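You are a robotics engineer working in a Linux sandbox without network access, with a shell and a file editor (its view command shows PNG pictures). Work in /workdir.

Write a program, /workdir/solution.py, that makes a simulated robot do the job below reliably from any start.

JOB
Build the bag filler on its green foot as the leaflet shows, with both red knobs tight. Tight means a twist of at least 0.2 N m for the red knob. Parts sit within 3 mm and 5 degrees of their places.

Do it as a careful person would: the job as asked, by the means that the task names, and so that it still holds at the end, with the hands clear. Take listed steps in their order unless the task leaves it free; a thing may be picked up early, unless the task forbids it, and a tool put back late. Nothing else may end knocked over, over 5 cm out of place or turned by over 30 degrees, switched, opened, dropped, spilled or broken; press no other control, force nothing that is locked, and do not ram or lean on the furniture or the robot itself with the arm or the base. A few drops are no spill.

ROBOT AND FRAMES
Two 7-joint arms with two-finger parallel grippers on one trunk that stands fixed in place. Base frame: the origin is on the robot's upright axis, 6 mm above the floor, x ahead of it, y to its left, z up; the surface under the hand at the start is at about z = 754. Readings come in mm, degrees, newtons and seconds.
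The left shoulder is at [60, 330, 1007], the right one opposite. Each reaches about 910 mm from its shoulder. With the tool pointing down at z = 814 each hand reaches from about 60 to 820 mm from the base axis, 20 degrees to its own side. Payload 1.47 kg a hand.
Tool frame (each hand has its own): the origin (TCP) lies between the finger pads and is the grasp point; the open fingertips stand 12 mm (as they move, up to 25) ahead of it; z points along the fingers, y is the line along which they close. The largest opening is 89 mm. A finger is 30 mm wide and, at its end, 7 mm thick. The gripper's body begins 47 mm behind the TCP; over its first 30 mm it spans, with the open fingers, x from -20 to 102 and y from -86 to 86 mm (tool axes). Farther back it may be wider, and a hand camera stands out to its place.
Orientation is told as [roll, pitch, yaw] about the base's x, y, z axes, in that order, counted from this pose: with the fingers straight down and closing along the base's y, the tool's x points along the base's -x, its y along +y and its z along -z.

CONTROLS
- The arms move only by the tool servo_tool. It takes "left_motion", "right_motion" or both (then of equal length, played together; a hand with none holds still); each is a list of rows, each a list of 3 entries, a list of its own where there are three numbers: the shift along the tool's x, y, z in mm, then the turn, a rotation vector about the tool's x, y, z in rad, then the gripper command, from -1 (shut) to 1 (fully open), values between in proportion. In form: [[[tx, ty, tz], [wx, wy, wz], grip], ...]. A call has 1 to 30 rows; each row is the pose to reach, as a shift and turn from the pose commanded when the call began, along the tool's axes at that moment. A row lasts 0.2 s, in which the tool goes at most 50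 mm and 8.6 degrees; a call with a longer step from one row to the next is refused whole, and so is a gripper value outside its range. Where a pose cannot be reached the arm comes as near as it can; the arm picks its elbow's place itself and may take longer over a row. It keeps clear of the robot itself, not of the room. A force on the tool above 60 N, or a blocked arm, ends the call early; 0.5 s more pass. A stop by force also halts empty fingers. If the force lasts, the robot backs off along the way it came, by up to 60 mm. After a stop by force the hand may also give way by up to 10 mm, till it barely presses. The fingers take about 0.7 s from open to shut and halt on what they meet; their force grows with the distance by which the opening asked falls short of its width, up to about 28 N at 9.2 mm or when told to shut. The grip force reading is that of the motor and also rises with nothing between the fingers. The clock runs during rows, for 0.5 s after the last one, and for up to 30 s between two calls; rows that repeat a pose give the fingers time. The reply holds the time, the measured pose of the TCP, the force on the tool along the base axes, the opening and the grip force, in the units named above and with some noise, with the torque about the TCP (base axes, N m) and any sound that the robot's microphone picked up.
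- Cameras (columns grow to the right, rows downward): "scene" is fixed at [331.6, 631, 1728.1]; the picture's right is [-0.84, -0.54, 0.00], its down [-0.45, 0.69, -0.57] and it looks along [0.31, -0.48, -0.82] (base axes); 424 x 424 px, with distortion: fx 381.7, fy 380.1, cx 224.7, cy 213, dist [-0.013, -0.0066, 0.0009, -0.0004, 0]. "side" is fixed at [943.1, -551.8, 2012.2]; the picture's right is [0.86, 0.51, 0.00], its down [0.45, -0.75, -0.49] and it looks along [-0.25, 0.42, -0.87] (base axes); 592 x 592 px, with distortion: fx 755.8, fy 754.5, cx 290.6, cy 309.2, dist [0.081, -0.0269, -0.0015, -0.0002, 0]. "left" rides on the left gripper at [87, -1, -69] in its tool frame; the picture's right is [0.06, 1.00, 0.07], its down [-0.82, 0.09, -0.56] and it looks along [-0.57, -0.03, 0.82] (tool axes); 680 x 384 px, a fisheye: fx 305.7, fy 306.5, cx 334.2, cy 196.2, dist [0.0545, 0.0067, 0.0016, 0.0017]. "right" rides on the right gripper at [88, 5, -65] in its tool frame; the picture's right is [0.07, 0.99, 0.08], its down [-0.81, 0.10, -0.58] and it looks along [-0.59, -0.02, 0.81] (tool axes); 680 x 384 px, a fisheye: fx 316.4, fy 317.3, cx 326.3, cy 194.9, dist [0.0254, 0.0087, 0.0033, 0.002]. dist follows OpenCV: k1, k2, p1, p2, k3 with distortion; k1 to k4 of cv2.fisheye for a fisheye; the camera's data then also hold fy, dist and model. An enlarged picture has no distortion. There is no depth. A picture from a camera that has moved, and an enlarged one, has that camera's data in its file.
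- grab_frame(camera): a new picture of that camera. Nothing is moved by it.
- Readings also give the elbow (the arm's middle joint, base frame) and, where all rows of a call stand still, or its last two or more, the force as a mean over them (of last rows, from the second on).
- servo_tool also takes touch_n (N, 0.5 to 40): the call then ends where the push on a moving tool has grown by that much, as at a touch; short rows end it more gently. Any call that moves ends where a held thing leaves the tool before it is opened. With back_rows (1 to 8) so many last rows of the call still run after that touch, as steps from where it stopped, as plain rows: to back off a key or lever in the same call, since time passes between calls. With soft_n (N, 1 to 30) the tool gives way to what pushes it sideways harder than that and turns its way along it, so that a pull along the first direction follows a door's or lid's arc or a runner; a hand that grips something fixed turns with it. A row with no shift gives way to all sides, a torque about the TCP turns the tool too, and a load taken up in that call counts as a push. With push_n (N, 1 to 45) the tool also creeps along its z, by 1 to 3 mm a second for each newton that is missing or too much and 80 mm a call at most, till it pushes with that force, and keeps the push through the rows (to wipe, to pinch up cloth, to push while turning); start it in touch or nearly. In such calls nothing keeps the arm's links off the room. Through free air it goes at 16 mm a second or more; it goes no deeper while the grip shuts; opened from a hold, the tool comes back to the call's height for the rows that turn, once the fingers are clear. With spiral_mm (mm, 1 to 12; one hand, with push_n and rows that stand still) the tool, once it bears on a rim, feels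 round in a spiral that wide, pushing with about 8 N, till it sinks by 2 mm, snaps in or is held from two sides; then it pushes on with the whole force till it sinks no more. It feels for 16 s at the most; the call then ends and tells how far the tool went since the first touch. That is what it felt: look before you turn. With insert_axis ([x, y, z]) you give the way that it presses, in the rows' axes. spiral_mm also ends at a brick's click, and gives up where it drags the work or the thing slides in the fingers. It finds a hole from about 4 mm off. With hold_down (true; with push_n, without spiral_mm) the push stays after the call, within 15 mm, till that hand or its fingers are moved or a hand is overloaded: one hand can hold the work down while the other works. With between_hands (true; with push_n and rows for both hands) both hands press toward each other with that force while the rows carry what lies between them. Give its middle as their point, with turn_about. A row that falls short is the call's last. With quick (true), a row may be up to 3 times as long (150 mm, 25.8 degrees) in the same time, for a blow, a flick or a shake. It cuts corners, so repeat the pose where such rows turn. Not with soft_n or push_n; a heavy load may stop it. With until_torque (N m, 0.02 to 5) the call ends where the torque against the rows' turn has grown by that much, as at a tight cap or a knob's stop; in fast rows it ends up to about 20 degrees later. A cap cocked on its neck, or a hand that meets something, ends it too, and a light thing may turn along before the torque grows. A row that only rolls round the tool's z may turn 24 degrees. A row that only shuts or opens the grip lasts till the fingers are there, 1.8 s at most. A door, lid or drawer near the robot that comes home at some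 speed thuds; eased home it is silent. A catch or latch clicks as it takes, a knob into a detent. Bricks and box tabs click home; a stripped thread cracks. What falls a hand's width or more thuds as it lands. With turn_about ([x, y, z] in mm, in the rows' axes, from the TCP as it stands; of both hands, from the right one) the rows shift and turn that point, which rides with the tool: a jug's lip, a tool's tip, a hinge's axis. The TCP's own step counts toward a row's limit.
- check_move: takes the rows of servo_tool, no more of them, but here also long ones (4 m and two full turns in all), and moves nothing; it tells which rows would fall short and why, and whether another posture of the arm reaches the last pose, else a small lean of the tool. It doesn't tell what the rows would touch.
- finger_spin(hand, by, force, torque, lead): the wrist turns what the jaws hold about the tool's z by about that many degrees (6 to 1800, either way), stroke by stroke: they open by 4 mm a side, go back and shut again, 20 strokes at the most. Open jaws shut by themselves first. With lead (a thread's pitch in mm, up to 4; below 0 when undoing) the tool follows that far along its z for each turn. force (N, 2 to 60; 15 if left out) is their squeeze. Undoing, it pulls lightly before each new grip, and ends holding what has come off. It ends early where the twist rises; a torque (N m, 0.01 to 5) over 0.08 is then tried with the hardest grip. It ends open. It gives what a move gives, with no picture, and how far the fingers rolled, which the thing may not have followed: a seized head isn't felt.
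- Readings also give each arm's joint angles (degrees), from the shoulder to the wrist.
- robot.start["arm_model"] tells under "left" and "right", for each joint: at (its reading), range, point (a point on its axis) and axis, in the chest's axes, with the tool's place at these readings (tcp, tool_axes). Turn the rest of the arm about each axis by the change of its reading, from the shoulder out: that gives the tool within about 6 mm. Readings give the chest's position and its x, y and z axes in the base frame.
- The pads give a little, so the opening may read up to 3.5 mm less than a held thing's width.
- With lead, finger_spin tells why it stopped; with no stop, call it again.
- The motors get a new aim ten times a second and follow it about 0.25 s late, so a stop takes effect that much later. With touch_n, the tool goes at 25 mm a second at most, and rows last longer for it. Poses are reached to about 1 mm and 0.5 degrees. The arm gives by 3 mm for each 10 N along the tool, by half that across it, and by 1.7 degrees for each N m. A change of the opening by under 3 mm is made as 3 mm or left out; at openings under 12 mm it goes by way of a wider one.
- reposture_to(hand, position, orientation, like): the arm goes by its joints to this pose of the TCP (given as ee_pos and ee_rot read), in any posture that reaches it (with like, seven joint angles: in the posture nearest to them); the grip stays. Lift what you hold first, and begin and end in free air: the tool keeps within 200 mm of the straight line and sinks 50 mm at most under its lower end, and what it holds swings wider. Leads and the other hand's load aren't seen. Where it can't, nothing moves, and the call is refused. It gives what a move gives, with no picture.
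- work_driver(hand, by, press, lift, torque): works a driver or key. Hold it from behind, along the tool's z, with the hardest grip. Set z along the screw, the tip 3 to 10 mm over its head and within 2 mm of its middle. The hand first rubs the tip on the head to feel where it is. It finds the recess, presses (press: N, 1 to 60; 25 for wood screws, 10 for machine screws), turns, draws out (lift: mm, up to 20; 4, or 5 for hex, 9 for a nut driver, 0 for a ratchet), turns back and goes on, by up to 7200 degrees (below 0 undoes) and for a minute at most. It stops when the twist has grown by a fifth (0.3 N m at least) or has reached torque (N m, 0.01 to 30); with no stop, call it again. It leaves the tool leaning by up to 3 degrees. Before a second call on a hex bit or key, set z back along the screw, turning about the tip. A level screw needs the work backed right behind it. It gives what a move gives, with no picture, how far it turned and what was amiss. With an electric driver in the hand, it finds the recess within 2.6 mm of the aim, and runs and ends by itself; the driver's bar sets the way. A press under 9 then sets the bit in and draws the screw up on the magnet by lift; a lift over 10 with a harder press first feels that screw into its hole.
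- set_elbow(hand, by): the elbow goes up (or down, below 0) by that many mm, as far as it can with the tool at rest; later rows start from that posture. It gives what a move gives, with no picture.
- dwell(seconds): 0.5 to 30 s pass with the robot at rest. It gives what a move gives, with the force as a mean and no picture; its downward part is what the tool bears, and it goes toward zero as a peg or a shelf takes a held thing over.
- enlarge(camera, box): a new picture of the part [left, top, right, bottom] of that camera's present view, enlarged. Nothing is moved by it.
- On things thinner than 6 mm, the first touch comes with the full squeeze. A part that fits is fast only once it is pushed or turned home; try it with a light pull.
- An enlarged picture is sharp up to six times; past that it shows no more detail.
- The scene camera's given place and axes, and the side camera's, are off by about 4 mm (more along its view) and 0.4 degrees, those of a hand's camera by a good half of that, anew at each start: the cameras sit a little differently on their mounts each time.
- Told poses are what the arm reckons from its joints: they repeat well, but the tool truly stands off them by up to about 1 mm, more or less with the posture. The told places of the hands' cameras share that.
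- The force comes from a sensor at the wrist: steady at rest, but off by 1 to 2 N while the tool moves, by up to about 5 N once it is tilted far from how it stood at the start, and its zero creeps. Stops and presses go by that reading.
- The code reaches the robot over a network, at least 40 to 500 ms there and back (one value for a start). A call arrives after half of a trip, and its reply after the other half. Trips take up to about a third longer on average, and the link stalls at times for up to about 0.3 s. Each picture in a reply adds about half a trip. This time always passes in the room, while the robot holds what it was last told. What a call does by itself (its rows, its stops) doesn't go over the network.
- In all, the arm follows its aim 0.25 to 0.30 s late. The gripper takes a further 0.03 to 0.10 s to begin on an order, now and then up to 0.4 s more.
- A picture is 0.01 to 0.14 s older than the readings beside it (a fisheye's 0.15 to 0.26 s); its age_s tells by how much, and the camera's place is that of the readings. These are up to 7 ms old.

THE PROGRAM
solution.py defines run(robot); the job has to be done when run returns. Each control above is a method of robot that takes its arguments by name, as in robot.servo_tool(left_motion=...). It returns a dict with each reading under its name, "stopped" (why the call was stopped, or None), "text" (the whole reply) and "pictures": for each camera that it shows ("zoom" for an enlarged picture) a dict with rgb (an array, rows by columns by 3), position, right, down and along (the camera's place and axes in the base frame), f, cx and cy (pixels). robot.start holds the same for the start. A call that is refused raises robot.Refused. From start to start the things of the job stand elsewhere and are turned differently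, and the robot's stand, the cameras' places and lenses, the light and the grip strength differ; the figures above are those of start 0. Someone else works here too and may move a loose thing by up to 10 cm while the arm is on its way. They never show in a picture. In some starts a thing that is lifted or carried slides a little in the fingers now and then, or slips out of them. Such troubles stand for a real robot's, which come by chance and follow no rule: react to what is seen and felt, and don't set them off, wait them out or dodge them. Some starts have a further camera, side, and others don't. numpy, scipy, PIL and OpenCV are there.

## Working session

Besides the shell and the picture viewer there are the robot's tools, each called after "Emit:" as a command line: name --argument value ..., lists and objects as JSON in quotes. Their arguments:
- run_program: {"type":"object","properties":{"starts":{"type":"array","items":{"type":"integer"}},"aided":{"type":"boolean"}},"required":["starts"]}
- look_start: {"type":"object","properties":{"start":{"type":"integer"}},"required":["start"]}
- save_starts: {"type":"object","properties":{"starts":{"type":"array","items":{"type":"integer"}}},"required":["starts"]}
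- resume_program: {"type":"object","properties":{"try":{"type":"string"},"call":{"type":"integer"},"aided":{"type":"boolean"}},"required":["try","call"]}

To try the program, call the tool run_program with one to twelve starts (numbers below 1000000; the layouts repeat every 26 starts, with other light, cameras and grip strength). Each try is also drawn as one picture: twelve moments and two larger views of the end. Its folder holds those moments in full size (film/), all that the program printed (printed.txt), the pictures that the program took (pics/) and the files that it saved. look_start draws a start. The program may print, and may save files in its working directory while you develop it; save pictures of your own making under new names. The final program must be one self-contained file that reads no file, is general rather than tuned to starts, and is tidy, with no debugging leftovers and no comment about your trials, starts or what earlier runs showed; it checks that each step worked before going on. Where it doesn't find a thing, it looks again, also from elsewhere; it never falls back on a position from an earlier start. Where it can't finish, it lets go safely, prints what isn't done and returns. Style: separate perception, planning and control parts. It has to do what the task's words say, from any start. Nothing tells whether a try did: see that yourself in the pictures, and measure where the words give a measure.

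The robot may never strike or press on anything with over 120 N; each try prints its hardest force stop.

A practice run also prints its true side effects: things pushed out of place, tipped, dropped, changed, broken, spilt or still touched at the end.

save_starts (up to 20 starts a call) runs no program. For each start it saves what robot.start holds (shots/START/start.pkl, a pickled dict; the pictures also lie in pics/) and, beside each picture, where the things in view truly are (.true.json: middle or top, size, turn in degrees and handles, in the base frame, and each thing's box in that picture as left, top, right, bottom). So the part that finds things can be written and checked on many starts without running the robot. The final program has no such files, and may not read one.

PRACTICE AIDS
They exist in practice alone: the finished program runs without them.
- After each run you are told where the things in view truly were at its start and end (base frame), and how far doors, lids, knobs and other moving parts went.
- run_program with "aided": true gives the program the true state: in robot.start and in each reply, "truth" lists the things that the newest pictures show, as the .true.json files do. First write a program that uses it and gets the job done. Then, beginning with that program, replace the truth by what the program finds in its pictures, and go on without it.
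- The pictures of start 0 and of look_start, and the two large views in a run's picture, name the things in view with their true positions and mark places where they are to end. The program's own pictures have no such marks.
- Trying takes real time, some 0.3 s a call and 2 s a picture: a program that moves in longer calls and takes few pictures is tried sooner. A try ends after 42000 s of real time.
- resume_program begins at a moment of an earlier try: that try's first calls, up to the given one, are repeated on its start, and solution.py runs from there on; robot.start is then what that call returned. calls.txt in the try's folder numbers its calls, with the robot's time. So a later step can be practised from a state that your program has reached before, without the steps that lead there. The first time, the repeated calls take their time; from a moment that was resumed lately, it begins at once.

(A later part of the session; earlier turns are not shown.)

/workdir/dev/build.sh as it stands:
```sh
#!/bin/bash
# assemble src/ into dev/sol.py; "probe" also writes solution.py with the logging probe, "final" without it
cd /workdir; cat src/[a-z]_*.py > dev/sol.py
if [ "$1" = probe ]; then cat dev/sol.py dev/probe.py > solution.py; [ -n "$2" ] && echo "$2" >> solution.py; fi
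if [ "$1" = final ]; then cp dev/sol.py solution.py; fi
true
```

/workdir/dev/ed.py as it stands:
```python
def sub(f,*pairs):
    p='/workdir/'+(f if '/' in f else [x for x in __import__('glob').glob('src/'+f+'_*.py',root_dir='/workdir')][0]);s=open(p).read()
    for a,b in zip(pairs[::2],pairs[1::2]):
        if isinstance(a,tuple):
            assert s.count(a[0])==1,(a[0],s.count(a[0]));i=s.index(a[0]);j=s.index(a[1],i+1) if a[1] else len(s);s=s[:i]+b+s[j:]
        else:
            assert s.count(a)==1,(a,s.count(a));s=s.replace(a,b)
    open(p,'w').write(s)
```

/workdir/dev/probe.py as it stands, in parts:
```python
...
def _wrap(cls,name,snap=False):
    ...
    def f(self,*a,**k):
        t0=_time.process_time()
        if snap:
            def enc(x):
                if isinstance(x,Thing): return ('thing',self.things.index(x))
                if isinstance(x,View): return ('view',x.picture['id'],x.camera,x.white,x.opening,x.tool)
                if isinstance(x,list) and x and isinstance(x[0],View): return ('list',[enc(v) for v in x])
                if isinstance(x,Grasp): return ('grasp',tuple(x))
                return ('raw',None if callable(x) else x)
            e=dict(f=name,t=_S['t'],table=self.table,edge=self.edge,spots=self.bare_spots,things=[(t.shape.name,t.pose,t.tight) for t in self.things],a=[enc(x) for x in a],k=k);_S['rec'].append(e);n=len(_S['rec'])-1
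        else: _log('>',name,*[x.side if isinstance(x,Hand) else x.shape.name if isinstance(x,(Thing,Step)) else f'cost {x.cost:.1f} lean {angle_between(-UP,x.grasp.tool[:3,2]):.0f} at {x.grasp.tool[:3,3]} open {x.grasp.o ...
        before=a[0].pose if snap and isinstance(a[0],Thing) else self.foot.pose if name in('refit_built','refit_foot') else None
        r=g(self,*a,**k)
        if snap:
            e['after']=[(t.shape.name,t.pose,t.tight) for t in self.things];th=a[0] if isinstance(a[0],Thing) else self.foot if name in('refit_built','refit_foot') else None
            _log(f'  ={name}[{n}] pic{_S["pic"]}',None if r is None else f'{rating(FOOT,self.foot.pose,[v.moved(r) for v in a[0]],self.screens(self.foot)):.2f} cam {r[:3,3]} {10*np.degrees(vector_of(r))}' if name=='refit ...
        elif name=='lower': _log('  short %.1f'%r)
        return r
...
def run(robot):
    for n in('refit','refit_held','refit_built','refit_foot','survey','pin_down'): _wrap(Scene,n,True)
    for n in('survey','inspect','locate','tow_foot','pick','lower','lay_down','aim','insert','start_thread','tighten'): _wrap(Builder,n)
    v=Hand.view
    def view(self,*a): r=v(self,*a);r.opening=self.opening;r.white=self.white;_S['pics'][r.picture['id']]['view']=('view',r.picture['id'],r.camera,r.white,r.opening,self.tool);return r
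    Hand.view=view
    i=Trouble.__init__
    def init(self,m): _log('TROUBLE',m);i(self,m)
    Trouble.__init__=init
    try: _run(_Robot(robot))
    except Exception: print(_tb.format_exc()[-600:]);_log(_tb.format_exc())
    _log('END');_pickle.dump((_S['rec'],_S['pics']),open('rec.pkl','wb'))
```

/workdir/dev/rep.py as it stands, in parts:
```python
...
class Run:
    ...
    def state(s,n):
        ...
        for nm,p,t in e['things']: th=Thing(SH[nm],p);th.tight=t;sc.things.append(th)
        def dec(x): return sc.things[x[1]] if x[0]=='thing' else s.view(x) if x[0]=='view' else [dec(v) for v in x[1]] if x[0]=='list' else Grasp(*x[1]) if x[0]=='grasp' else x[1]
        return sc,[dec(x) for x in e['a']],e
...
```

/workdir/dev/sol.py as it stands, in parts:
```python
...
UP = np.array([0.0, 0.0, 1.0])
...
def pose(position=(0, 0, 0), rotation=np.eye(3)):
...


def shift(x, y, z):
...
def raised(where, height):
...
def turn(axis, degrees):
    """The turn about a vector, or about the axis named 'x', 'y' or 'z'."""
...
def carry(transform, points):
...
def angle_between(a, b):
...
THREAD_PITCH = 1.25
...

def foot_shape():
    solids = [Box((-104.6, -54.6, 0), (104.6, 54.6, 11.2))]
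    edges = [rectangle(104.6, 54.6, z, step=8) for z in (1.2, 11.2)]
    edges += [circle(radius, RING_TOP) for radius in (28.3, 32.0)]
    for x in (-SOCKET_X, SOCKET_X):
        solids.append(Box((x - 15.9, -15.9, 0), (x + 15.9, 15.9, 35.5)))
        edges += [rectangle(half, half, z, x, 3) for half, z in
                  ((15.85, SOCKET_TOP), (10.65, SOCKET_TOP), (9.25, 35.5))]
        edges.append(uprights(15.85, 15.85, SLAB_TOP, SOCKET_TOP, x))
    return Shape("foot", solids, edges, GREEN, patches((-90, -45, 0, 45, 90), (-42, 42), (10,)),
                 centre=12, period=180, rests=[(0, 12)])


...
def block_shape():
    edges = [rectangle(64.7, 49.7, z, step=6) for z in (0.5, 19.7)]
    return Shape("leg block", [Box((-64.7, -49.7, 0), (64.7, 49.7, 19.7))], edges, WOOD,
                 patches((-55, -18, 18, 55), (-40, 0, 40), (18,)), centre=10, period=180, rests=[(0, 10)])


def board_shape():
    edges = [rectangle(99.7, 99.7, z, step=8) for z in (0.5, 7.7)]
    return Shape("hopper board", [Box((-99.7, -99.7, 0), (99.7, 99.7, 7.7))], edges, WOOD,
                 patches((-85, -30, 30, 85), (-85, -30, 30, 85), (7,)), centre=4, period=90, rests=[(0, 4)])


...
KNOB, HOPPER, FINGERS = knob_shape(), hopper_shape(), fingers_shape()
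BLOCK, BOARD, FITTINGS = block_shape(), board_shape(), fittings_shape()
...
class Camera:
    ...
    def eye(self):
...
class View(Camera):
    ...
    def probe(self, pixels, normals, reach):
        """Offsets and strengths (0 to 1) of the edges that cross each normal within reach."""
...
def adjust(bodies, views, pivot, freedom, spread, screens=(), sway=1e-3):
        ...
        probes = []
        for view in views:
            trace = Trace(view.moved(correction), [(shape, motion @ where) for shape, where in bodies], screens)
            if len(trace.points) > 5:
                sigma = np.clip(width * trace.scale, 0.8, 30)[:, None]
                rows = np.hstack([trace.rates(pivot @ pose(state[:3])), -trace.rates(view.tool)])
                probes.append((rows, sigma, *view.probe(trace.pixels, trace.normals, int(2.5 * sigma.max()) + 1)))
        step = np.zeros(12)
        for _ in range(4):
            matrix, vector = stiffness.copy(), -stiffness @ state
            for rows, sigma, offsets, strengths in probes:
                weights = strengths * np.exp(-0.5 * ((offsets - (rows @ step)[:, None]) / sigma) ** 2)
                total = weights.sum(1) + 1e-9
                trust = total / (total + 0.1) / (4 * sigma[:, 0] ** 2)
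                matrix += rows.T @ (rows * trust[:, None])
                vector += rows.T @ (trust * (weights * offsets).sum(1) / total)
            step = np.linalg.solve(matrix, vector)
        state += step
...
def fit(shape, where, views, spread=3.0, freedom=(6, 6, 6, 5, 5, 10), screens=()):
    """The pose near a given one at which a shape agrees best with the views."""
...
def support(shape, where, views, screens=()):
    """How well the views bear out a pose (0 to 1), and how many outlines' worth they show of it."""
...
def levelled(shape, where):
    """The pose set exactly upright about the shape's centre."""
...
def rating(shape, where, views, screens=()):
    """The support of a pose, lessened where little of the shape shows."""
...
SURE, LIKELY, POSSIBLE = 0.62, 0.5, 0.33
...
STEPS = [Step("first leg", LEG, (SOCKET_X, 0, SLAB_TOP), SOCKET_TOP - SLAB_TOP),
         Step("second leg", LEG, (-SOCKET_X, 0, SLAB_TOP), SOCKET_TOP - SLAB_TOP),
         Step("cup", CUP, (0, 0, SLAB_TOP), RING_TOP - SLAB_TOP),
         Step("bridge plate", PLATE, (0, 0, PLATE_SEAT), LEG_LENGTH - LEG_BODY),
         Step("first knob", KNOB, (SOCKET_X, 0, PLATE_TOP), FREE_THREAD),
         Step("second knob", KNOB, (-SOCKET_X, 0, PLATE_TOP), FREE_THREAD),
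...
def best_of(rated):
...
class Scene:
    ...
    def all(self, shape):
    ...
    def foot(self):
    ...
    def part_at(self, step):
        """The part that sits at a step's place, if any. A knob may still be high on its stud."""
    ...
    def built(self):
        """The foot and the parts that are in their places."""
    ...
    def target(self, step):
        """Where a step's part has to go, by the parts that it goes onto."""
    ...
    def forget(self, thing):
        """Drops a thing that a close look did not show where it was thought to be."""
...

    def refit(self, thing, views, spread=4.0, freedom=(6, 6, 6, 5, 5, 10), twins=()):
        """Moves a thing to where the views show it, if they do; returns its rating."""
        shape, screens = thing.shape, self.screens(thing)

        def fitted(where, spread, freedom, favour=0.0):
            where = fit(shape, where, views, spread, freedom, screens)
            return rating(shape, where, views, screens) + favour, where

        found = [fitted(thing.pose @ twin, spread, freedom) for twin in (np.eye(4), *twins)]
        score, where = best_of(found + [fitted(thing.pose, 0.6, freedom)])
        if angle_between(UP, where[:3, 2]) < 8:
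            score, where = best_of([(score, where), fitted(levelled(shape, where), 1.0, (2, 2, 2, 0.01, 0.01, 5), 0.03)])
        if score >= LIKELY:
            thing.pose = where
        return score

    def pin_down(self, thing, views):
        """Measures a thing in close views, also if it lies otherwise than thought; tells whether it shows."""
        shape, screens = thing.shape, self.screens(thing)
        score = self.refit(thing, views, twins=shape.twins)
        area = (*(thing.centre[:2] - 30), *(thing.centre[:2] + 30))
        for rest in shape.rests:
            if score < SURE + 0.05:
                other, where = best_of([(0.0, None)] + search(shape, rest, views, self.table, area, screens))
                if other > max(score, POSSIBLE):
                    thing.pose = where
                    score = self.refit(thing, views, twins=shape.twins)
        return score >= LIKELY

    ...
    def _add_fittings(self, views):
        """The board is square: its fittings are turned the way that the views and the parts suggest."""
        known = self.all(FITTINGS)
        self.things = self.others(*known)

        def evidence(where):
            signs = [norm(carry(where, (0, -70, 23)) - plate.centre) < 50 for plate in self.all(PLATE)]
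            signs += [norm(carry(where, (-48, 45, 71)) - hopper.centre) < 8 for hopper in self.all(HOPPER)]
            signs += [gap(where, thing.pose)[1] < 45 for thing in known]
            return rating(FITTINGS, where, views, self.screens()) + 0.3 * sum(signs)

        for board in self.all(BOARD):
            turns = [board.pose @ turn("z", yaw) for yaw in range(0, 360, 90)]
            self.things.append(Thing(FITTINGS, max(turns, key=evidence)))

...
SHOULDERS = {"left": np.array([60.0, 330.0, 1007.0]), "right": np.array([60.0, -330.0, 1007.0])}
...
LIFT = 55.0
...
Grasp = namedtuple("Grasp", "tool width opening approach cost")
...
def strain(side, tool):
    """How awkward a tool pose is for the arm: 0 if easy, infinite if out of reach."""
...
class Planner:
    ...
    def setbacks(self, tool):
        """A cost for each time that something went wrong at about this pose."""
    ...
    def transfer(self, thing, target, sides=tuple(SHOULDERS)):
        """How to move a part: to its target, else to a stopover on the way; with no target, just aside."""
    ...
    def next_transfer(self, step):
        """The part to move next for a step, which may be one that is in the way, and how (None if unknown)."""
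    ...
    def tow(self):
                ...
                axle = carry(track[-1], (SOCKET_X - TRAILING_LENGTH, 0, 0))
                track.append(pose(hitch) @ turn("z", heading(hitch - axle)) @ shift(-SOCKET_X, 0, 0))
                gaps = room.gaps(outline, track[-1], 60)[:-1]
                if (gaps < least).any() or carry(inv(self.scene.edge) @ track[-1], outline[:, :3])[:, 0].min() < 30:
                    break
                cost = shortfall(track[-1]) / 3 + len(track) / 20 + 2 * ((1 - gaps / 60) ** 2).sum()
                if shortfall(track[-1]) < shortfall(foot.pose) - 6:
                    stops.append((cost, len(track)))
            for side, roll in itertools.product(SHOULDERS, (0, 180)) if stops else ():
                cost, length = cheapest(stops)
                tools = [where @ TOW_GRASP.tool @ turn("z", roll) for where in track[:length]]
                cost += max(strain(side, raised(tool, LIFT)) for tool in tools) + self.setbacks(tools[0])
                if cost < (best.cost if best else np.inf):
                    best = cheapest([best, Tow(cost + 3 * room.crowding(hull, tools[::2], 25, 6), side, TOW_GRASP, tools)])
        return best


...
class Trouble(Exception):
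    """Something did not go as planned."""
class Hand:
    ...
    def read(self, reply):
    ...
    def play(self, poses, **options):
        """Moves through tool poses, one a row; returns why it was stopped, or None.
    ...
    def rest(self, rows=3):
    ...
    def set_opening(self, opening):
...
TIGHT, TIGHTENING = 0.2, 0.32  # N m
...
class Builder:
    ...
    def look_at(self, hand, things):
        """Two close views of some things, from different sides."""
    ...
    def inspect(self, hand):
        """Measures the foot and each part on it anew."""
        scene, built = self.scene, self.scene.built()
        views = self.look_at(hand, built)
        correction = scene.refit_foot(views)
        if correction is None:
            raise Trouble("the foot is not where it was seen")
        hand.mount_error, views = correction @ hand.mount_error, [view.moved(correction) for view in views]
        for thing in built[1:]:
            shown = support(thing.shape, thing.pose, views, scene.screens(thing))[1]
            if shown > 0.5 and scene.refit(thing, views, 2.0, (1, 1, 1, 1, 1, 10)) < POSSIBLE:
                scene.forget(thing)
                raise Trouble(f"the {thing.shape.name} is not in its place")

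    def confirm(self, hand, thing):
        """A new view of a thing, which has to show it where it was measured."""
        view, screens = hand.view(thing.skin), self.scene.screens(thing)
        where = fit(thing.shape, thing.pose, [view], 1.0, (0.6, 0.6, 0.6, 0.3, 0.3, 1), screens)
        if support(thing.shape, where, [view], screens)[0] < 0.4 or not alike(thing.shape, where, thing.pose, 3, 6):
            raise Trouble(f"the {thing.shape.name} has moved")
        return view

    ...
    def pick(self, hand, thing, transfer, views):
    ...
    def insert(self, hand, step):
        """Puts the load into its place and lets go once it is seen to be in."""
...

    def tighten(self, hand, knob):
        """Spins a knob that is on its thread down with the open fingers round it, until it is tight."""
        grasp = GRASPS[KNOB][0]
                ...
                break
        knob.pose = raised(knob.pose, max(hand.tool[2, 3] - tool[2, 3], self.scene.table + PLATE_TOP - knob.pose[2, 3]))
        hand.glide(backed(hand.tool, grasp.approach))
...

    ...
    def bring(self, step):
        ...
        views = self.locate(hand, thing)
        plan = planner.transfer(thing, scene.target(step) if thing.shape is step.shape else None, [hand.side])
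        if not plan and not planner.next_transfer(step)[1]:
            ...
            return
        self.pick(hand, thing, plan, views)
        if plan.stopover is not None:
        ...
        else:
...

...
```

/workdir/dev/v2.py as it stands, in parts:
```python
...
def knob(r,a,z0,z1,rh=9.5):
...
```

View /workdir/dev/z.jpg

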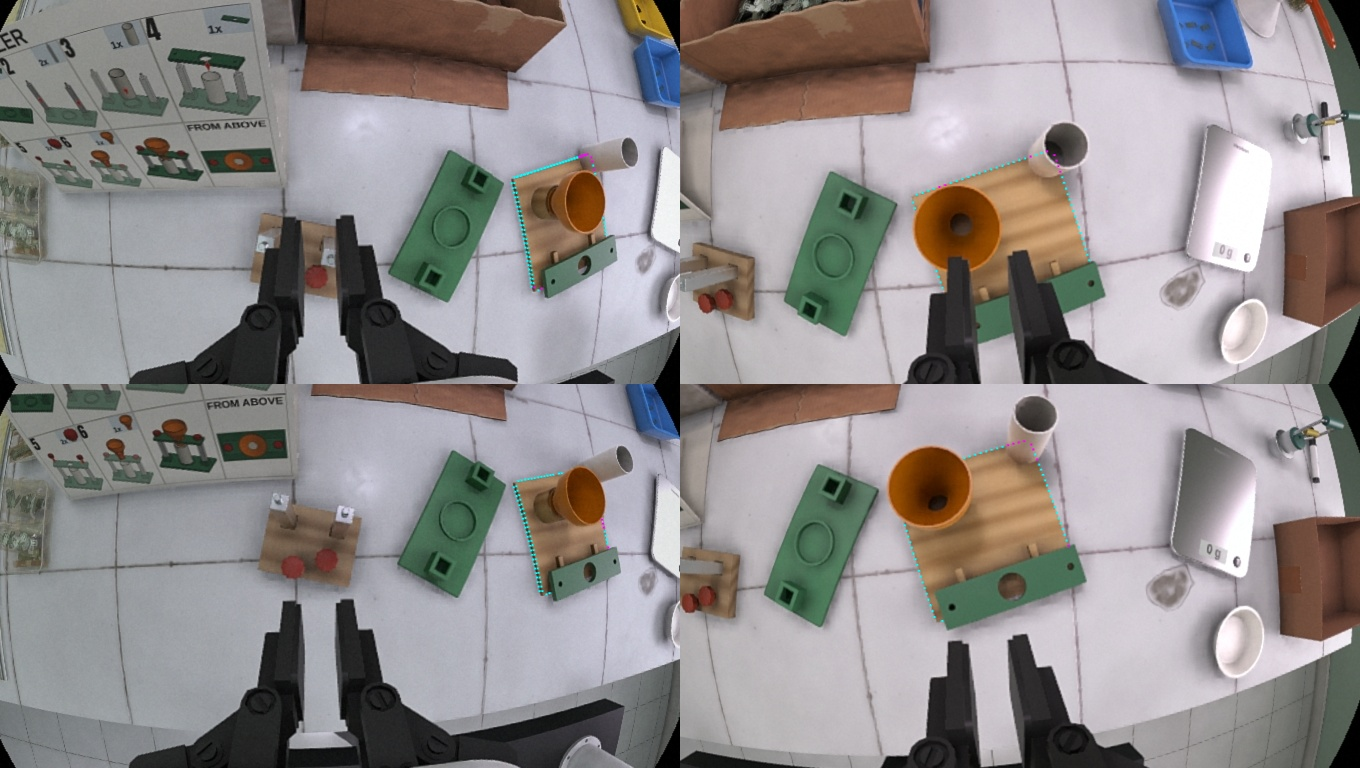

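```bash
cd /workdir && cat > /tmp/e.py <<'EOF'
import sys;sys.path.insert(0,'/workdir/dev')
from ed import sub
sub('b','''def foot_shape():''','''def slides():
    return [turn("z", way) @ shift(length, 0, 0) @ turn("z", -way) for way in range(0, 360, 90) for length in (10, 20, 30)]


def foot_shape():''',
'''centre=10, period=180, rests=[(0, 10)])''','''
                 centre=10, period=180, rests=[(0, 10)], twins=slides())''',
'''centre=4, period=90, rests=[(0, 4)])''','''
                 centre=4, period=90, rests=[(0, 4)], twins=slides())''','(18,)), \n','(18,)),\n','(7,)), \n','(7,)),\n')
sub('d',('    def refit(self','    def pin_down'),'''    def _fitted(self, thing, views, where, spread, freedom, favour=0.0):
        """The (rating, pose) that a fit of a thing reaches from a pose; what sinks into the table rates 0."""
        shape, screens = thing.shape, self.screens(thing)
        where = fit(shape, where, views, spread, freedom, screens)
        sunk = carry(where, shape.skin)[:, 2].min() < self.table - 6
        return 0.0 if sunk else rating(shape, where, views, screens) + favour, where

    def refit(self, thing, views, spread=4.0, freedom=(6, 6, 6, 5, 5, 10), twins=()):
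        """Moves a thing to where the views show it, if they do; returns its rating."""
        fitted = functools.partial(self._fitted, thing, views)
        found = [fitted(thing.pose @ twin, spread, freedom, min(0, 0.05 * twin[2, 2])) for twin in (np.eye(4), *twins)]
        score, where = best_of(found + [fitted(thing.pose, 0.6, freedom)])
        if angle_between(UP, where[:3, 2]) < 8:
            level = fitted(levelled(thing.shape, where), 1.0, (2, 2, 2, 0.01, 0.01, 5), 0.03)
            score, where = best_of([(score, where), level])
        if score >= LIKELY:
            thing.pose = where
        return score

    def refit_mounted(self, step, views):
        """Measures the part at a step's place, which stays there unless it clearly shows otherwise.

        Tells whether the views leave room for it to be about there.
        """
        thing = self.part_at(step)
        if support(thing.shape, thing.pose, views, self.screens(thing))[1] < 0.5:
            return True
        fitted = functools.partial(self._fitted, thing, views)
        seated = pose(carry(self.foot.pose, step.place), levelled(thing.shape, thing.pose)[:3, :3])
        spins = [np.eye(4), *KNOB.twins] if thing.shape is KNOB else [np.eye(4)]
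        found = [fitted(seated @ spin, 1.2, (0.7, 0.7, 0.3, 0.3, 0.3, 8), 0.15) for spin in spins]
        found += [fitted(thing.pose @ spin, 2.5, (2, 2, 2, 2, 2, 8)) for spin in spins]
        score, thing.pose = best_of(found)
        return score >= LIKELY

''',
'''        for board in self.all(BOARD):
            turns''','''        for holder in self.all(BLOCK) + self.all(BOARD):
            self.refit(holder, views, twins=holder.shape.twins)
        for board in self.all(BOARD):
            turns''')
sub('e','itertools.product(SHOULDERS, (0, 180)) if stops','itertools.product(SHOULDERS, (90, 270, 0, 180)) if stops',
'''                cost += max(strain(side, raised(tool, LIFT)) for tool in tools) + self.setbacks(tools[0])
''','''                cost += max(strain(side, raised(tool, LIFT)) for tool in tools) + self.setbacks(tools[0])
                cost += 2.0 * (roll in (0, 180))  # held from the sides, only friction draws it
''')
sub('f',('        for thing in built[1:]:\n            shown','    def confirm'),'''        for step in filter(scene.part_at, STEPS):
            part = scene.part_at(step)
            if not scene.refit_mounted(step, views):
                scene.forget(part)
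                raise Trouble(f"the {step.name} is not in its place")

''',
'''        scene, built = self.scene, self.scene.built()
        views = self.look_at(hand, built)
''','''        scene = self.scene
        views = self.look_at(hand, scene.built())
''',
('        plan = planner.transfer(thing, scene.target','        self.pick(hand, thing, plan'),'''        if thing in scene.built():
            return
        plan = planner.transfer(thing, scene.target(step) if thing.shape is step.shape else None, [hand.side])
        if not plan:
            if planner.next_transfer(step)[1]:
                return
            raise Trouble(f"there is no way to take the {thing.shape.name}")
''')
sub('dev/probe.py',"'refit_built','refit_foot','survey','pin_down')","'refit_built','refit_foot','survey','pin_down','refit_mounted')",
"                if isinstance(x,Grasp)","                if isinstance(x,Step): return ('step',STEPS.index(x))\n                if isinstance(x,Grasp)",
("        before=a[0].pose","        r=g(self"),"""        th=None if not snap else a[0] if isinstance(a[0],Thing) else self.foot if name in('refit_built','refit_foot') else self.part_at(a[0]) if name=='refit_mounted' else None
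        before=th and th.pose
""",";th=a[0] if isinstance(a[0],Thing) else self.foot if name in('refit_built','refit_foot') else None","")
sub('dev/rep.py',"else Grasp(*x[1])","else STEPS[x[1]] if x[0]=='step' else Grasp(*x[1])")
sub('f',('        for _ in range(4):\n            reply = self.robot.finger_spin','        knob.pose = raised(knob.pose, max'),'''        for _ in range(5):
            reply = self.robot.finger_spin(hand=hand.side, by=1800, lead=THREAD_PITCH, torque=TIGHTENING)
            hand.read(reply)
            hand.asked = hand.opening
            knob.tight = bool(reply["stopped"]) and self.twist(hand, grasp) >= TIGHT
            if knob.tight:
                break
''',
'    def tighten(self, hand, knob):','''    def twist(self, hand, grasp):
        """Measures the clockwise twist that the knob between the open fingers bears at rest."""
        hand.rest()
        free = hand.torque[2]
        hand.set_opening(0)
        for _ in range(4):
            if hand.torque[2] - free < (TIGHT + TIGHTENING) / 2:
                hand.play([hand.tool @ turn("z", angle) for angle in np.arange(0.5, 8, 0.5)],
                          until_torque=TIGHTENING - max(0.0, hand.torque[2] - free))
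                hand.rest()
        borne = hand.torque[2] - free
        hand.set_opening(grasp.width + 12)
        return borne

    def tighten(self, hand, knob):''')
EOF
python /tmp/e.py && dev/build.sh probe "MOST_TROUBLES=4" && python -m pyflakes dev/sol.py; python -c "import solution"
```

```text
python3.13: No module named pyflakes
```

Emit:
run_program --starts '[0,5,10,16,7]' --aided true

```text
start 0: the program ran to its end; ended at 1399 s after 592 calls; force stops 0; side effects: none; picture: runs/012_start0/film.png
truly, at the start (base frame, mm): green filler foot middle [698.0, -2.0, 772.0], turned -138.0 degrees; square leg middle [651.0, 272.0, 830.0], turned 99.0 degrees; square leg middle [662.0, 203.0, 830.0], turned -167.0 degrees; white bag cup middle [709.0, -329.0, 811.0], turned 0.0 degrees; green bridge plate middle [598.0, -274.0, 773.0], turned -35.0 degrees; orange hopper middle [755.0, -200.0, 811.0], turned -99.0 degrees; red knob middle [605.0, 257.0, 784.0], turned -126.0 degrees; red knob middle [603.0, 180.0, 784.0], turned 169.0 degrees; hopper board middle [675.0, -241.0, 777.0], turned -79.0 degrees; leg block middle [632.0, 234.0, 764.0], turned -81.0 degrees
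truly, at the end (base frame, mm): green filler foot middle [538.0, -21.0, 772.0], turned 179.0 degrees; square leg middle [458.0, -21.0, 836.0], turned 89.0 degrees; square leg middle [618.0, -22.0, 836.0], turned 179.0 degrees; white bag cup middle [539.0, -21.0, 815.0], turned 44.0 degrees; green bridge plate middle [538.0, -21.0, 896.0], turned -1.0 degrees; orange hopper middle [755.0, -200.0, 811.0], turned -99.0 degrees; red knob middle [604.0, 257.0, 784.0], turned -126.0 degrees; red knob middle [618.0, -22.0, 911.0], turned -5.0 degrees; white counting dish middle [398.0, -633.0, 770.0], turned -39.0 degrees; leg block middle [631.0, 234.0, 764.0], turned -81.0 degrees
truly, parts that move: carton flap turns from 0 (shut) to 80 (open) degrees: -0.1 at the start, -0.1 to -0.1 on the way, -0.1 at the end
Trouble: the foot is not where it was seen
Trouble: the knob does not get tight
Trouble: the knob does not get tight
Trouble: the knob does not get tight
Trouble: the knob does not get tight
Not done: first knob, second knob, hopper

start 5: the program ran to its end; ended at 1208 s after 518 calls; force stops 0; side effects: none; picture: runs/012_start5/film.png
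truly, at the start (base frame, mm): green filler foot middle [558.0, -157.0, 769.0], turned -6.0 degrees; square leg middle [534.0, 96.0, 827.0], turned -57.0 degrees; square leg middle [568.0, 35.0, 827.0], turned -55.0 degrees; white bag cup middle [669.0, -434.0, 808.0], turned 2.0 degrees; green bridge plate middle [549.0, -365.0, 771.0], turned 150.0 degrees; orange hopper middle [651.0, -314.0, 810.0], turned 74.0 degrees; red knob middle [486.0, 59.0, 781.0], turned -85.0 degrees; red knob middle [530.0, -11.0, 781.0], turned 27.0 degrees; leg block middle [530.0, 54.0, 760.0], turned -61.0 degrees; hopper board middle [613.0, -368.0, 773.0], turned -82.0 degrees; bag filler leaflet middle [725.0, 324.0, 883.0], turned -90.0 degrees; carton flap middle [795.0, -79.0, 753.0], turned to -0.1 degrees (shut 0.0, open 80.0); kitchen scale tare button middle [515.0, -669.0, 770.0], slid to -0.0 (shut 0.0, open 2.0); steel tab middle [887.0, -21.0, 763.0], turned -48.0 degrees
truly, at the end (base frame, mm): green filler foot middle [517.0, -65.0, 769.0], turned -114.0 degrees; square leg middle [549.0, 8.0, 833.0], turned 156.0 degrees; square leg middle [484.0, -138.0, 833.0], turned 154.0 degrees; white bag cup middle [517.0, -66.0, 812.0], turned -52.0 degrees; green bridge plate middle [516.0, -65.0, 892.0], turned 66.0 degrees; orange hopper middle [651.0, -314.0, 810.0], turned 74.0 degrees; red knob middle [567.0, 64.0, 781.0], turned -69.0 degrees; red knob middle [484.0, -138.0, 908.0], turned 77.0 degrees; hopper board middle [613.0, -368.0, 773.0], turned -82.0 degrees; amber tab packet middle [533.0, 610.0, 760.0], turned 117.0 degrees; bag filler leaflet middle [732.0, 331.0, 883.0], turned -89.0 degrees; clear tab packet middle [557.0, 645.0, 783.0],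 turned -72.0 degrees; kitchen scale tare button middle [515.0, -669.0, 770.0], slid to -0.0 (shut 0.0, open 2.0); clear five-packet tub middle [580.0, 634.0, 765.0], turned -63.0 degrees
truly, parts that move: carton flap turns from 0 (shut) to 80 (open) degrees: -0.1 at the start, -0.1 to -0.1 on the way, -0.1 at the end; kitchen scale tare button slides from 0 (shut) to 2 (open) mm: -0 at the start, -0 to -0 on the way, -0 at the end
Trouble: the knob does not get tight
Trouble: the knob does not get tight
Trouble: the knob does not get tight
Trouble: the foot is not where it was seen
Trouble: the knob does not get tight
Not done: first knob, second knob, hopper

start 10: the program ran to its end; ended at 1185 s after 532 calls; force stops 0; side effects: none; picture: runs/012_start10/film.png
truly, at the start (base frame, mm): green filler foot middle [683.0, 28.0, 776.0], turned -15.0 degrees; square leg middle [643.0, 257.0, 835.0], turned -3.0 degrees; square leg middle [634.0, 188.0, 835.0], turned -103.0 degrees; white bag cup middle [752.0, -326.0, 784.0], turned 85.0 degrees; green bridge plate middle [515.0, -241.0, 781.0], turned -97.0 degrees; orange hopper middle [671.0, -250.0, 814.0], turned 172.0 degrees; red knob middle [603.0, 245.0, 788.0], turned 51.0 degrees; red knob middle [575.0, 186.0, 788.0], turned 113.0 degrees; hopper board middle [584.0, -250.0, 781.0], turned -97.0 degrees; leg block middle [614.0, 226.0, 768.0], turned -98.0 degrees
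truly, at the end (base frame, mm): green filler foot middle [604.0, 106.0, 776.0], turned -70.0 degrees; square leg middle [576.0, 181.0, 841.0], turned -70.0 degrees; square leg middle [632.0, 31.0, 841.0], turned -161.0 degrees; white bag cup middle [605.0, 107.0, 819.0], turned 44.0 degrees; green bridge plate middle [605.0, 106.0, 900.0], turned 110.0 degrees; orange hopper middle [671.0, -250.0, 814.0], turned 172.0 degrees; red knob middle [641.0, 289.0, 788.0], turned 74.0 degrees; red knob middle [632.0, 31.0, 915.0], turned 70.0 degrees; white counting dish middle [247.0, -604.0, 774.0], turned -136.0 degrees; hopper board middle [584.0, -250.0, 781.0], turned -97.0 degrees; leg block middle [659.0, 278.0, 768.0], turned -74.0 degrees; kitchen scale middle [536.0, -671.0, 767.0], turned -56.0 degrees
truly, parts that move: carton flap turns from 0 (shut) to 80 (open) degrees: -0.1 at the start, -0.1 to -0.1 on the way, -0.1 at the end; right goods cupboard door turns from 0 (shut) to 100 (open) degrees: 0 at the start, 0 to 0 on the way, 0 at the end
Trouble: the knob does not get tight
Trouble: the knob does not get tight
Trouble: the knob does not get tight
Trouble: the foot is not where it was seen
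Trouble: the foot is not where it was seen
Not done: first knob, second knob, hopper

start 16: the program ran to its end; ended at 1337 s after 609 calls; force stops 0; side effects: none; picture: runs/012_start16/film.png
truly, at the start (base frame, mm): green filler foot middle [563.0, -135.0, 774.0], turned 173.0 degrees; square leg middle [596.0, 43.0, 832.0], turned 38.0 degrees; square leg middle [541.0, 0.0, 832.0], turned 33.0 degrees; white bag cup middle [657.0, -449.0, 813.0], turned -73.0 degrees; green bridge plate middle [537.0, -354.0, 778.0], turned 50.0 degrees; orange hopper middle [705.0, -252.0, 786.0], turned -47.0 degrees; red knob middle [546.0, 89.0, 786.0], turned 178.0 degrees; red knob middle [510.0, 32.0, 786.0], turned 161.0 degrees; leg block middle [553.0, 41.0, 765.0], turned -141.0 degrees; hopper board middle [609.0, -397.0, 778.0], turned -115.0 degrees; bag filler leaflet middle [806.0, 275.0, 888.0], turned -98.0 degrees
truly, at the end (base frame, mm): green filler foot middle [445.0, -134.0, 774.0], turned -178.0 degrees; square leg middle [365.0, -136.0, 838.0], turned 2.0 degrees; square leg middle [525.0, -132.0, 838.0], turned 0.0 degrees; white bag cup middle [446.0, -134.0, 817.0], turned -11.0 degrees; green bridge plate middle [446.0, -134.0, 897.0], turned 1.0 degrees; orange hopper middle [705.0, -252.0, 786.0], turned -47.0 degrees; red knob middle [525.0, -132.0, 913.0], turned -3.0 degrees; red knob middle [510.0, 32.0, 786.0], turned 160.0 degrees; hopper board middle [609.0, -397.0, 778.0], turned -115.0 degrees; kitchen scale tare button middle [448.0, -695.0, 774.0], slid to -0.0 (shut 0.0, open 2.0)
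truly, parts that move: carton flap turns from 0 (shut) to 80 (open) degrees: -0.1 at the start, -0.1 to -0.1 on the way, -0.1 at the end; kitchen scale tare button slides from 0 (shut) to 2 (open) mm: -0 at the start, -0 to -0 on the way, -0 at the end
Trouble: the knob does not get tight
Trouble: the knob does not get tight
Trouble: the knob does not get tight
Trouble: the knob does not get tight
Trouble: the knob does not get tight
Not done: first knob, second knob, hopper

start 7: the program ran to its end; ended at 1388 s after 681 calls; force stops 0; side effects: none; picture: runs/012_start7/film.png
truly, at the start (base frame, mm): green filler foot middle [641.0, -95.0, 779.0], turned 25.0 degrees; square leg middle [581.0, 99.0, 837.0], turned 95.0 degrees; square leg middle [584.0, 29.0, 837.0], turned 177.0 degrees; white bag cup middle [715.0, -458.0, 810.0], turned 64.0 degrees; green bridge plate middle [550.0, -374.0, 781.0], turned -67.0 degrees; orange hopper middle [649.0, -363.0, 820.0], turned 27.0 degrees; red knob middle [538.0, 79.0, 791.0], turned 91.0 degrees; red knob middle [546.0, 7.0, 791.0], turned 113.0 degrees; hopper board middle [594.0, -400.0, 784.0], turned -103.0 degrees; leg block middle [557.0, 63.0, 771.0], turned -87.0 degrees; bag filler leaflet middle [748.0, 324.0, 893.0], turned -91.0 degrees
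truly, at the end (base frame, mm): green filler foot middle [463.0, -60.0, 779.0], turned -52.0 degrees; square leg middle [512.0, -123.0, 843.0], turned 37.0 degrees; square leg middle [413.0, 3.0, 843.0], turned 128.0 degrees; white bag cup middle [463.0, -59.0, 822.0], turned 5.0 degrees; green bridge plate middle [462.0, -60.0, 903.0], turned -51.0 degrees; orange hopper middle [380.0, 239.0, 809.0], turned 97.0 degrees; red knob middle [512.0, -123.0, 918.0], turned -108.0 degrees; red knob middle [545.0, 7.0, 791.0], turned 113.0 degrees; hopper board middle [594.0, -400.0, 784.0], turned -103.0 degrees; amber tab packet middle [588.0, 621.0, 770.0], turned 89.0 degrees; bag filler leaflet middle [748.0, 324.0, 893.0], turned -91.0 degrees; white counting dish middle [334.0, -712.0, 777.0], turned -99.0 degrees
truly, parts that move: carton flap turns from 0 (shut) to 80 (open) degrees: -0.1 at the start, -0.1 to -0.1 on the way, -0.1 at the end; kitchen scale tare button slides from 0 (shut) to 2 (open) mm: -0 at the start, -0 to -0 on the way, -0 at the end; left goods cupboard door turns from 0 (shut) to 100 (open) degrees: 0 at the start, 0 to 0 on the way, 0 at the end
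Trouble: the cup slipped out of the fingers
Trouble: the knob does not get tight
Trouble: the knob does not get tight
Trouble: the knob does not get tight
Trouble: the foot is not where it was seen
Not done: first knob, second knob, hopper
```

```bash
cd /workdir; for s in 5 16; do V=1 W=200 dev/lg 012_start$s | grep -m1 -A19 'finger ' | sed 's/; the commanded.*//'; echo; done
```

```text
462s #194 . finger r 0 {hand: right by: 1800 lead: 1.25 torque: 0.32} [516.6 -142.7 928.4] [0.4 -0.2 52.4] F [-0.4 -0.4 0.4] [0.06 -0.05 -0.01] w 44.9 J [-16. 60. 162.] {fingers rolled: 990.0 strokes:
508s #195 . finger r 0 {hand: right by: 1800 lead: 1.25 torque: 0.32} [516.6 -141.9 927.7] [-0.5 -0.2 155.3] F [-0.4 -0.2 0.3] [0.03 -0.06 -0.01] w 44.5 J [-33. 65. 71.] the twist at the wrist rose to
509s #196 . r 3 [516.7 -141.9 927.7] [-0.5 -0.2 155.2] F [-0.4 -0.2 0.4] [0.03 -0.06 0.0] w 44.5 J [-33. 65. 71.] 
510s #197 . r 2 [516.7 -141.8 927.8] [-0.5 -0.2 155.2] F [-0.4 -0.3 0.3] [0.06 -0.08 -0.02] w 30.0 J [-33. 65. 71.] 
512s #198 . r 15 {until_torque: 0.32} [516.7 -142.3 927.8] [-0.6 -0.2 154.1] F [-0.4 -0.9 -0.1] [0.02 -0.04 0.13] w 30.0 J [-32. 65. 72.] stopped in row 6 (right hand): the torque grew by the amount a
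513s #199 . r 3 [516.7 -142.3 927.8] [-0.6 -0.2 154.1] F [-0.8 -0.9 -0.1] [0.04 -0.06 0.12] w 30.0 J [-32. 65. 72.] 
514s #200 . r 15 {until_torque: np.float64(0.2)} [516.8 -142.7 927.8] [-0.7 -0.2 153.9] F [-0.6 -0.6 -0.1] [0.0 -0.06 0.1] w 30.0 J [-32. 65. 72.] stopped in row 4 (right hand): the torque grew by the
516s #201 . r 3 [516.8 -142.7 927.8] [-0.7 -0.2 153.8] F [-1.0 -0.6 0.0] [0.01 -0.06 0.1] w 30.0 J [-32. 65. 72.] 
517s #202 . r 15 {until_torque: np.float64(0.22)} [516.8 -142.8 927.7] [-0.7 -0.2 153.7] F [-0.6 -0.8 -0.3] [0.05 -0.04 0.13] w 30.0 J [-32. 65. 72.] stopped in row 3 (right hand): the torque grew by 
518s #203 . r 3 [516.8 -142.8 927.7] [-0.7 -0.2 153.7] F [-0.7 -0.6 0.0] [0.03 -0.05 0.12] w 30.0 J [-32. 65. 72.] 
519s #204 . r 15 {until_torque: np.float64(0.2)} [516.8 -143.0 927.7] [-0.8 -0.3 153.6] F [-0.6 -0.6 -0.2] [0.03 -0.05 0.12] w 30.0 J [-32. 65. 72.] stopped in row 3 (right hand): the torque grew by t
521s #205 . r 3 [516.8 -143.0 927.7] [-0.8 -0.3 153.6] F [-0.6 -0.7 -0.1] [0.04 -0.04 0.11] w 30.0 J [-32. 65. 72.] 
522s #206 . r 2 [516.8 -143.0 927.8] [-0.8 -0.2 153.6] F [-0.3 -0.3 -0.2] [0.03 -0.04 -0.01] w 43.3 J [-32. 65. 72.] 
534s #207 . finger r 0 {hand: right by: 1800 lead: 1.25 torque: 0.32} [516.7 -143.3 927.8] [-0.8 -0.6 150.8] F [-0.1 -0.2 0.5] [0.03 -0.03 0.0] w 44.5 J [-31. 64. 74.] the twist at the wrist rose to t
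535s #208 . r 3 [516.7 -143.3 927.8] [-0.8 -0.6 150.8] F [-0.1 -0.4 0.2] [0.06 0.0 -0.01] w 44.5 J [-31. 64. 74.] 
537s #209 . r 2 [516.7 -143.2 927.9] [-0.8 -0.6 150.8] F [-0.1 -0.2 0.6] [0.06 -0.04 -0.02] w 29.6 J [-31. 64. 74.] 
538s #210 . r 15 {until_torque: 0.32} [516.6 -143.5 927.9] [-0.9 -0.6 149.7] F [-0.5 -0.6 0.3] [0.05 -0.06 0.11] w 29.6 J [-31. 64. 75.] stopped in row 5 (right hand): the torque grew by the amount as
540s #211 . r 3 [516.6 -143.5 927.9] [-0.9 -0.6 149.7] F [-0.7 -0.7 0.1] [0.06 -0.05 0.09] w 29.6 J [-31. 64. 75.] 
541s #212 . r 15 {until_torque: np.float64(0.22000000000000003)} [516.6 -143.6 927.8] [-0.9 -0.6 149.6] F [-0.8 -0.4 0.1] [0.02 -0.09 0.1] w 29.6 J [-31. 64. 75.] stopped in row 4 (right hand): the to
542s #213 . r 3 [516.6 -143.6 927.8] [-0.9 -0.6 149.6] F [-0.8 -0.5 0.2] [0.03 -0.05 0.08] w 29.6 J [-31. 64. 75.] 

485s #214 . finger r 0 {hand: right by: 1800 lead: 1.25 torque: 0.32} [526.0 -131.9 936.2] [-0.6 -0.2 3.0] F [0.4 0.6 0.9] [-0.1 0.05 0.0] w 45.2 J [35. 68. 175.] {fingers rolled: 1040.0 strokes: 7}
532s #215 . finger r 0 {hand: right by: 1800 lead: 1.25 torque: 0.32} [525.3 -131.9 934.9] [0.5 1.3 154.8] F [0.3 0.0 1.0] [0.01 0.03 0.0] w 45.2 J [5. 59. 45.] the twist at the wrist rose to the torq
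533s #216 . r 3 [525.3 -131.9 934.9] [0.5 1.3 154.8] F [0.3 0.0 1.0] [0.0 0.03 0.0] w 45.2 J [5. 59. 45.] 
534s #217 . r 2 [525.6 -131.7 935.2] [0.6 1.4 154.8] F [0.1 0.6 0.8] [-0.08 0.03 0.01] w 30.3 J [5. 59. 45.] 
536s #218 . r 15 {until_torque: np.float64(0.31)} [525.8 -131.3 935.3] [0.7 1.4 154.4] F [0.6 1.0 0.9] [-0.09 0.04 0.09] w 30.3 J [5. 59. 46.] stopped in row 4 (right hand): the torque grew by the amo
537s #219 . r 3 [525.8 -131.3 935.3] [0.7 1.4 154.4] F [0.4 0.9 0.9] [-0.07 0.07 0.09] w 30.3 J [5. 59. 46.] 
538s #220 . r 15 {until_torque: np.float64(0.23)} [525.8 -131.1 935.3] [0.7 1.4 154.3] F [0.7 0.7 1.0] [-0.06 0.1 0.11] w 30.3 J [5. 59. 46.] stopped in row 3 (right hand): the torque grew by the amou
539s #221 . r 3 [525.8 -131.1 935.3] [0.7 1.4 154.3] F [0.6 0.7 0.9] [-0.08 0.07 0.11] w 30.3 J [5. 59. 46.] 
540s #222 . r 15 {until_torque: np.float64(0.21000000000000002)} [525.8 -131.0 935.3] [0.7 1.4 154.2] F [0.4 0.4 1.0] [-0.04 0.11 0.12] w 30.3 J [4. 59. 46.] stopped in row 3 (right hand): the torque 
542s #223 . r 3 [525.8 -131.0 935.3] [0.8 1.4 154.2] F [0.4 0.3 0.9] [-0.03 0.06 0.1] w 30.3 J [4. 59. 46.] 
543s #224 . r 15 {until_torque: np.float64(0.22)} [525.8 -131.0 935.3] [0.8 1.4 154.1] F [0.3 0.1 0.9] [-0.01 0.04 0.15] w 30.3 J [4. 59. 46.] stopped in row 3 (right hand): the torque grew by the amo
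544s #225 . r 3 [525.8 -131.0 935.3] [0.8 1.4 154.1] F [0.3 0.2 0.9] [-0.03 0.04 0.1] w 30.3 J [4. 59. 46.] 
545s #226 . r 2 [525.8 -131.0 935.3] [0.8 1.4 154.1] F [0.7 0.3 0.9] [-0.04 0.09 -0.01] w 43.2 J [4. 59. 46.] 
558s #227 . finger r 0 {hand: right by: 1800 lead: 1.25 torque: 0.32} [525.4 -130.2 935.6] [0.8 1.4 152.7] F [0.6 0.3 0.6] [-0.03 0.06 0.0] w 45.6 J [4. 59. 48.] the twist at the wrist rose to the tor
559s #228 . r 3 [525.4 -130.2 935.6] [0.8 1.4 152.7] F [0.5 0.3 0.6] [-0.03 0.05 0.0] w 45.6 J [4. 59. 48.] 
560s #229 . r 2 [525.4 -130.3 935.6] [0.8 1.4 152.6] F [0.3 0.2 0.6] [-0.02 0.03 -0.01] w 29.6 J [4. 59. 48.] 
562s #230 . r 15 {until_torque: 0.32} [525.4 -130.6 935.6] [0.7 1.4 151.9] F [-0.1 -0.2 0.8] [-0.02 0.04 0.08] w 29.6 J [4. 59. 48.] stopped in row 5 (right hand): the torque grew by the amount asked;
563s #231 . r 3 [525.4 -130.5 935.6] [0.7 1.4 151.9] F [0.0 -0.2 0.6] [-0.03 0.01 0.09] w 29.6 J [4. 59. 48.] 
564s #232 . r 15 {until_torque: np.float64(0.23)} [525.4 -130.6 935.6] [0.7 1.4 151.8] F [-0.1 -0.2 0.7] [0.0 -0.1 0.13] w 29.6 J [4. 59. 48.] stopped in row 3 (right hand): the torque grew by the amo
565s #233 . r 3 [525.4 -130.6 935.6] [0.7 1.4 151.8] F [-0.2 -0.3 0.6] [0.0 -0.01 0.09] w 29.6 J [4. 59. 48.] 
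```

```bash
cd /workdir; for s in 5 10 7 0 16; do echo start $s; V=1 W=400 dev/lg 012_start$s | grep 'finger \|TROUBLE' | sed -e 's/{hand[^}]*}//' -e 's/F .* J/J/' -e 's/the twist at the wrist//' -e 's/fingers rolled: //' | awk '/TROUBLE/{print;next}{printf "%s ", $(NF-2) ($0~/rose to the torque/?"T":$0~/\] *\{/?"-":"?")}' ; echo; done; grep -h -o 'finger.*' runs/012*/log.txt | sed -e 's/.*\] //' -e 's/{.fingers.*//' | sort | uniq -c; grep -h 'touch_n.: 25' runs/012*/log.txt runs/011*/log.txt| cut -c1-170
```

```text
start 5
{990.0- {489.0T {1.0T {1.0T {1.0T 603s #243 TROUBLE the knob does not get tight
{2.0T {1.0T {2.0T {1.0T {1.0T 789s #329 TROUBLE the knob does not get tight
{1.0T {1.0T {1.0T {1.0T {1.0T 973s #414 TROUBLE the knob does not get tight
1018s #431 TROUBLE the foot is not where it was seen
{1.0T {2.0T {1.0T {1.0T {1.0T 1204s #517 TROUBLE the knob does not get tight

start 10
{1010.0- {489.0T {1.0T {1.0T {1.0T 719s #317 TROUBLE the knob does not get tight
{1.0T {1.0T {1.0T {1.0T {1.0T 902s #404 TROUBLE the knob does not get tight
{1.0T {1.0T {1.0T {1.0T {1.0T 1085s #490 TROUBLE the knob does not get tight
1134s #510 TROUBLE the foot is not where it was seen
1178s #530 TROUBLE the foot is not where it was seen

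start 7
498s #281 TROUBLE the cup slipped out of the fingers
{1040.0- {428.0T {2.0T {2.0T {2.0T 1004s #492 TROUBLE the knob does not get tight
{1.0T {2.0T {1.0T {2.0T {2.0T 1180s #578 TROUBLE the knob does not get tight
{2.0T {2.0T {1.0T {2.0T {2.0T 1351s #663 TROUBLE the knob does not get tight
1385s #680 TROUBLE the foot is not where it was seen

start 0
172s #83 TROUBLE the foot is not where it was seen
{1010.0- {490.0T {1.0T {2.0T {1.0T 792s #325 TROUBLE the knob does not get tight
{2.0T {1.0T {2.0T {2.0T {2.0T 999s #415 TROUBLE the knob does not get tight
{1.0T {2.0T {10.0T {2.0T {1.0T 1197s #503 TROUBLE the knob does not get tight
{2.0T {1.0T {10.0T {2.0T {2.0T 1395s #591 TROUBLE the knob does not get tight

start 16
{1040.0- {426.0T {1.0T {1.0T {1.0T 623s #263 TROUBLE the knob does not get tight
{1.0T {1.0T {1.0T {1.0T {1.0T 801s #350 TROUBLE the knob does not get tight
{1.0T {1.0T {1.0T {1.0T {1.0T 978s #436 TROUBLE the knob does not get tight
{1.0T {1.0T {1.0T {1.0T {1.0T 1155s #522 TROUBLE the knob does not get tight
{1.0T {1.0T {1.0T {1.0T {1.0T 1333s #608 TROUBLE the knob does not get tight

      5  
      1 fingers
     90 the twist at the wrist rose to the torque asked for 
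147s #73     . servo_ r 30 {'touch_n': 25} [500.6, -10.8, 793.9] [0.5, 0.4, -86.4] F [7.7, -0.3, -0.1] [0.04, -0.12, 0.24] w 31.8 J [-14.  42. -48.]  
149s #74     . servo_ r 7 {'touch_n': 25} [468.8, -0.5, 794.1] [0.5, 0.0, -91.1] F [8.0, -1.8, 0.0] [-0.07, -0.25, 0.4] w 31.8 J [-14.  41. -40.]  
242s #118     . servo_ l 3 {'touch_n': 25} [458.3, -20.0, 794.6] [-0.5, 0.0, 89.7] F [8.5, 0.6, 0.3] [-0.16, -0.18, -0.11] w 31.8 J [ 16.  42. -60.]  
151s #82     . servo_ l 25 {'touch_n': 25} [486.0, 50.2, 798.7] [-0.6, 0.1, 84.4] F [5.3, 0.6, 1.3] [0.12, 0.39, 0.03] w 32.0 J [ -9.  39. -56.]  
117s #54     . servo_ l 25 {'touch_n': 25} [366.3, -138.0, 795.3] [-0.5, -0.2, 91.8] F [6.8, 2.1, 0.6] [0.12, -0.21, 0.22] w 32.0 J [-16.  45. -20.]  
96s #40     . servo_ l 26 {'touch_n': 25} [361.1, -101.5, 791.7] [-0.5, 0.2, 75.1] F [3.7, -0.5, 1.5] [0.38, -0.11, 0.21] w 32.0 J [-19.  41. -37.]  
271s #171     . servo_ l 30 {'touch_n': 25} [426.0, -151.5, 802.4] [-0.6, 0.0, 105.5] F [4.6, 2.1, 0.3] [0.07, 0.16, -0.12] w 32.1 J [-22.  52.  -8.]  
274s #172     . servo_ l 10 {'touch_n': 25} [376.7, -160.3, 802.1] [-0.3, -0.1, 103.9] F [4.4, 1.2, 0.0] [0.08, -0.38, 0.17] w 32.1 J [-22.  50.  -5.]  
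142s #73     . servo_ r 30 {'touch_n': 25} [500.0, -11.2, 794.8] [0.2, 0.5, -176.7] F [7.9, -0.2, 0.1] [-0.01, -0.15, 0.01] w 31.8 J [-2. 42. 34.]  
143s #74     . servo_ r 7 {'touch_n': 25} [471.7, -2.1, 794.4] [0.0, -0.1, 180.0] F [0.0, 0.0, 0.0] [0.0, 0.01, -0.02] w 0.0 J [-2. 40. 40.] stopped in row 6 (right hand)
100s #47     . servo_ l 5 {'touch_n': 25} [467.4, 56.0, 792.4] [0.1, 0.1, 150.7] F [5.2, -1.7, 0.0] [-0.11, 0.38, -0.1] w 32.0 J [-1. 37.  5.]  
88s #39     . servo_ l 26 {'touch_n': 25} [356.9, -101.1, 787.3] [-0.2, -0.2, 165.4] F [1.6, 1.4, -2.2] [-0.16, -0.06, 0.27] w 32.0 J [-7. 40. 46.]  
```

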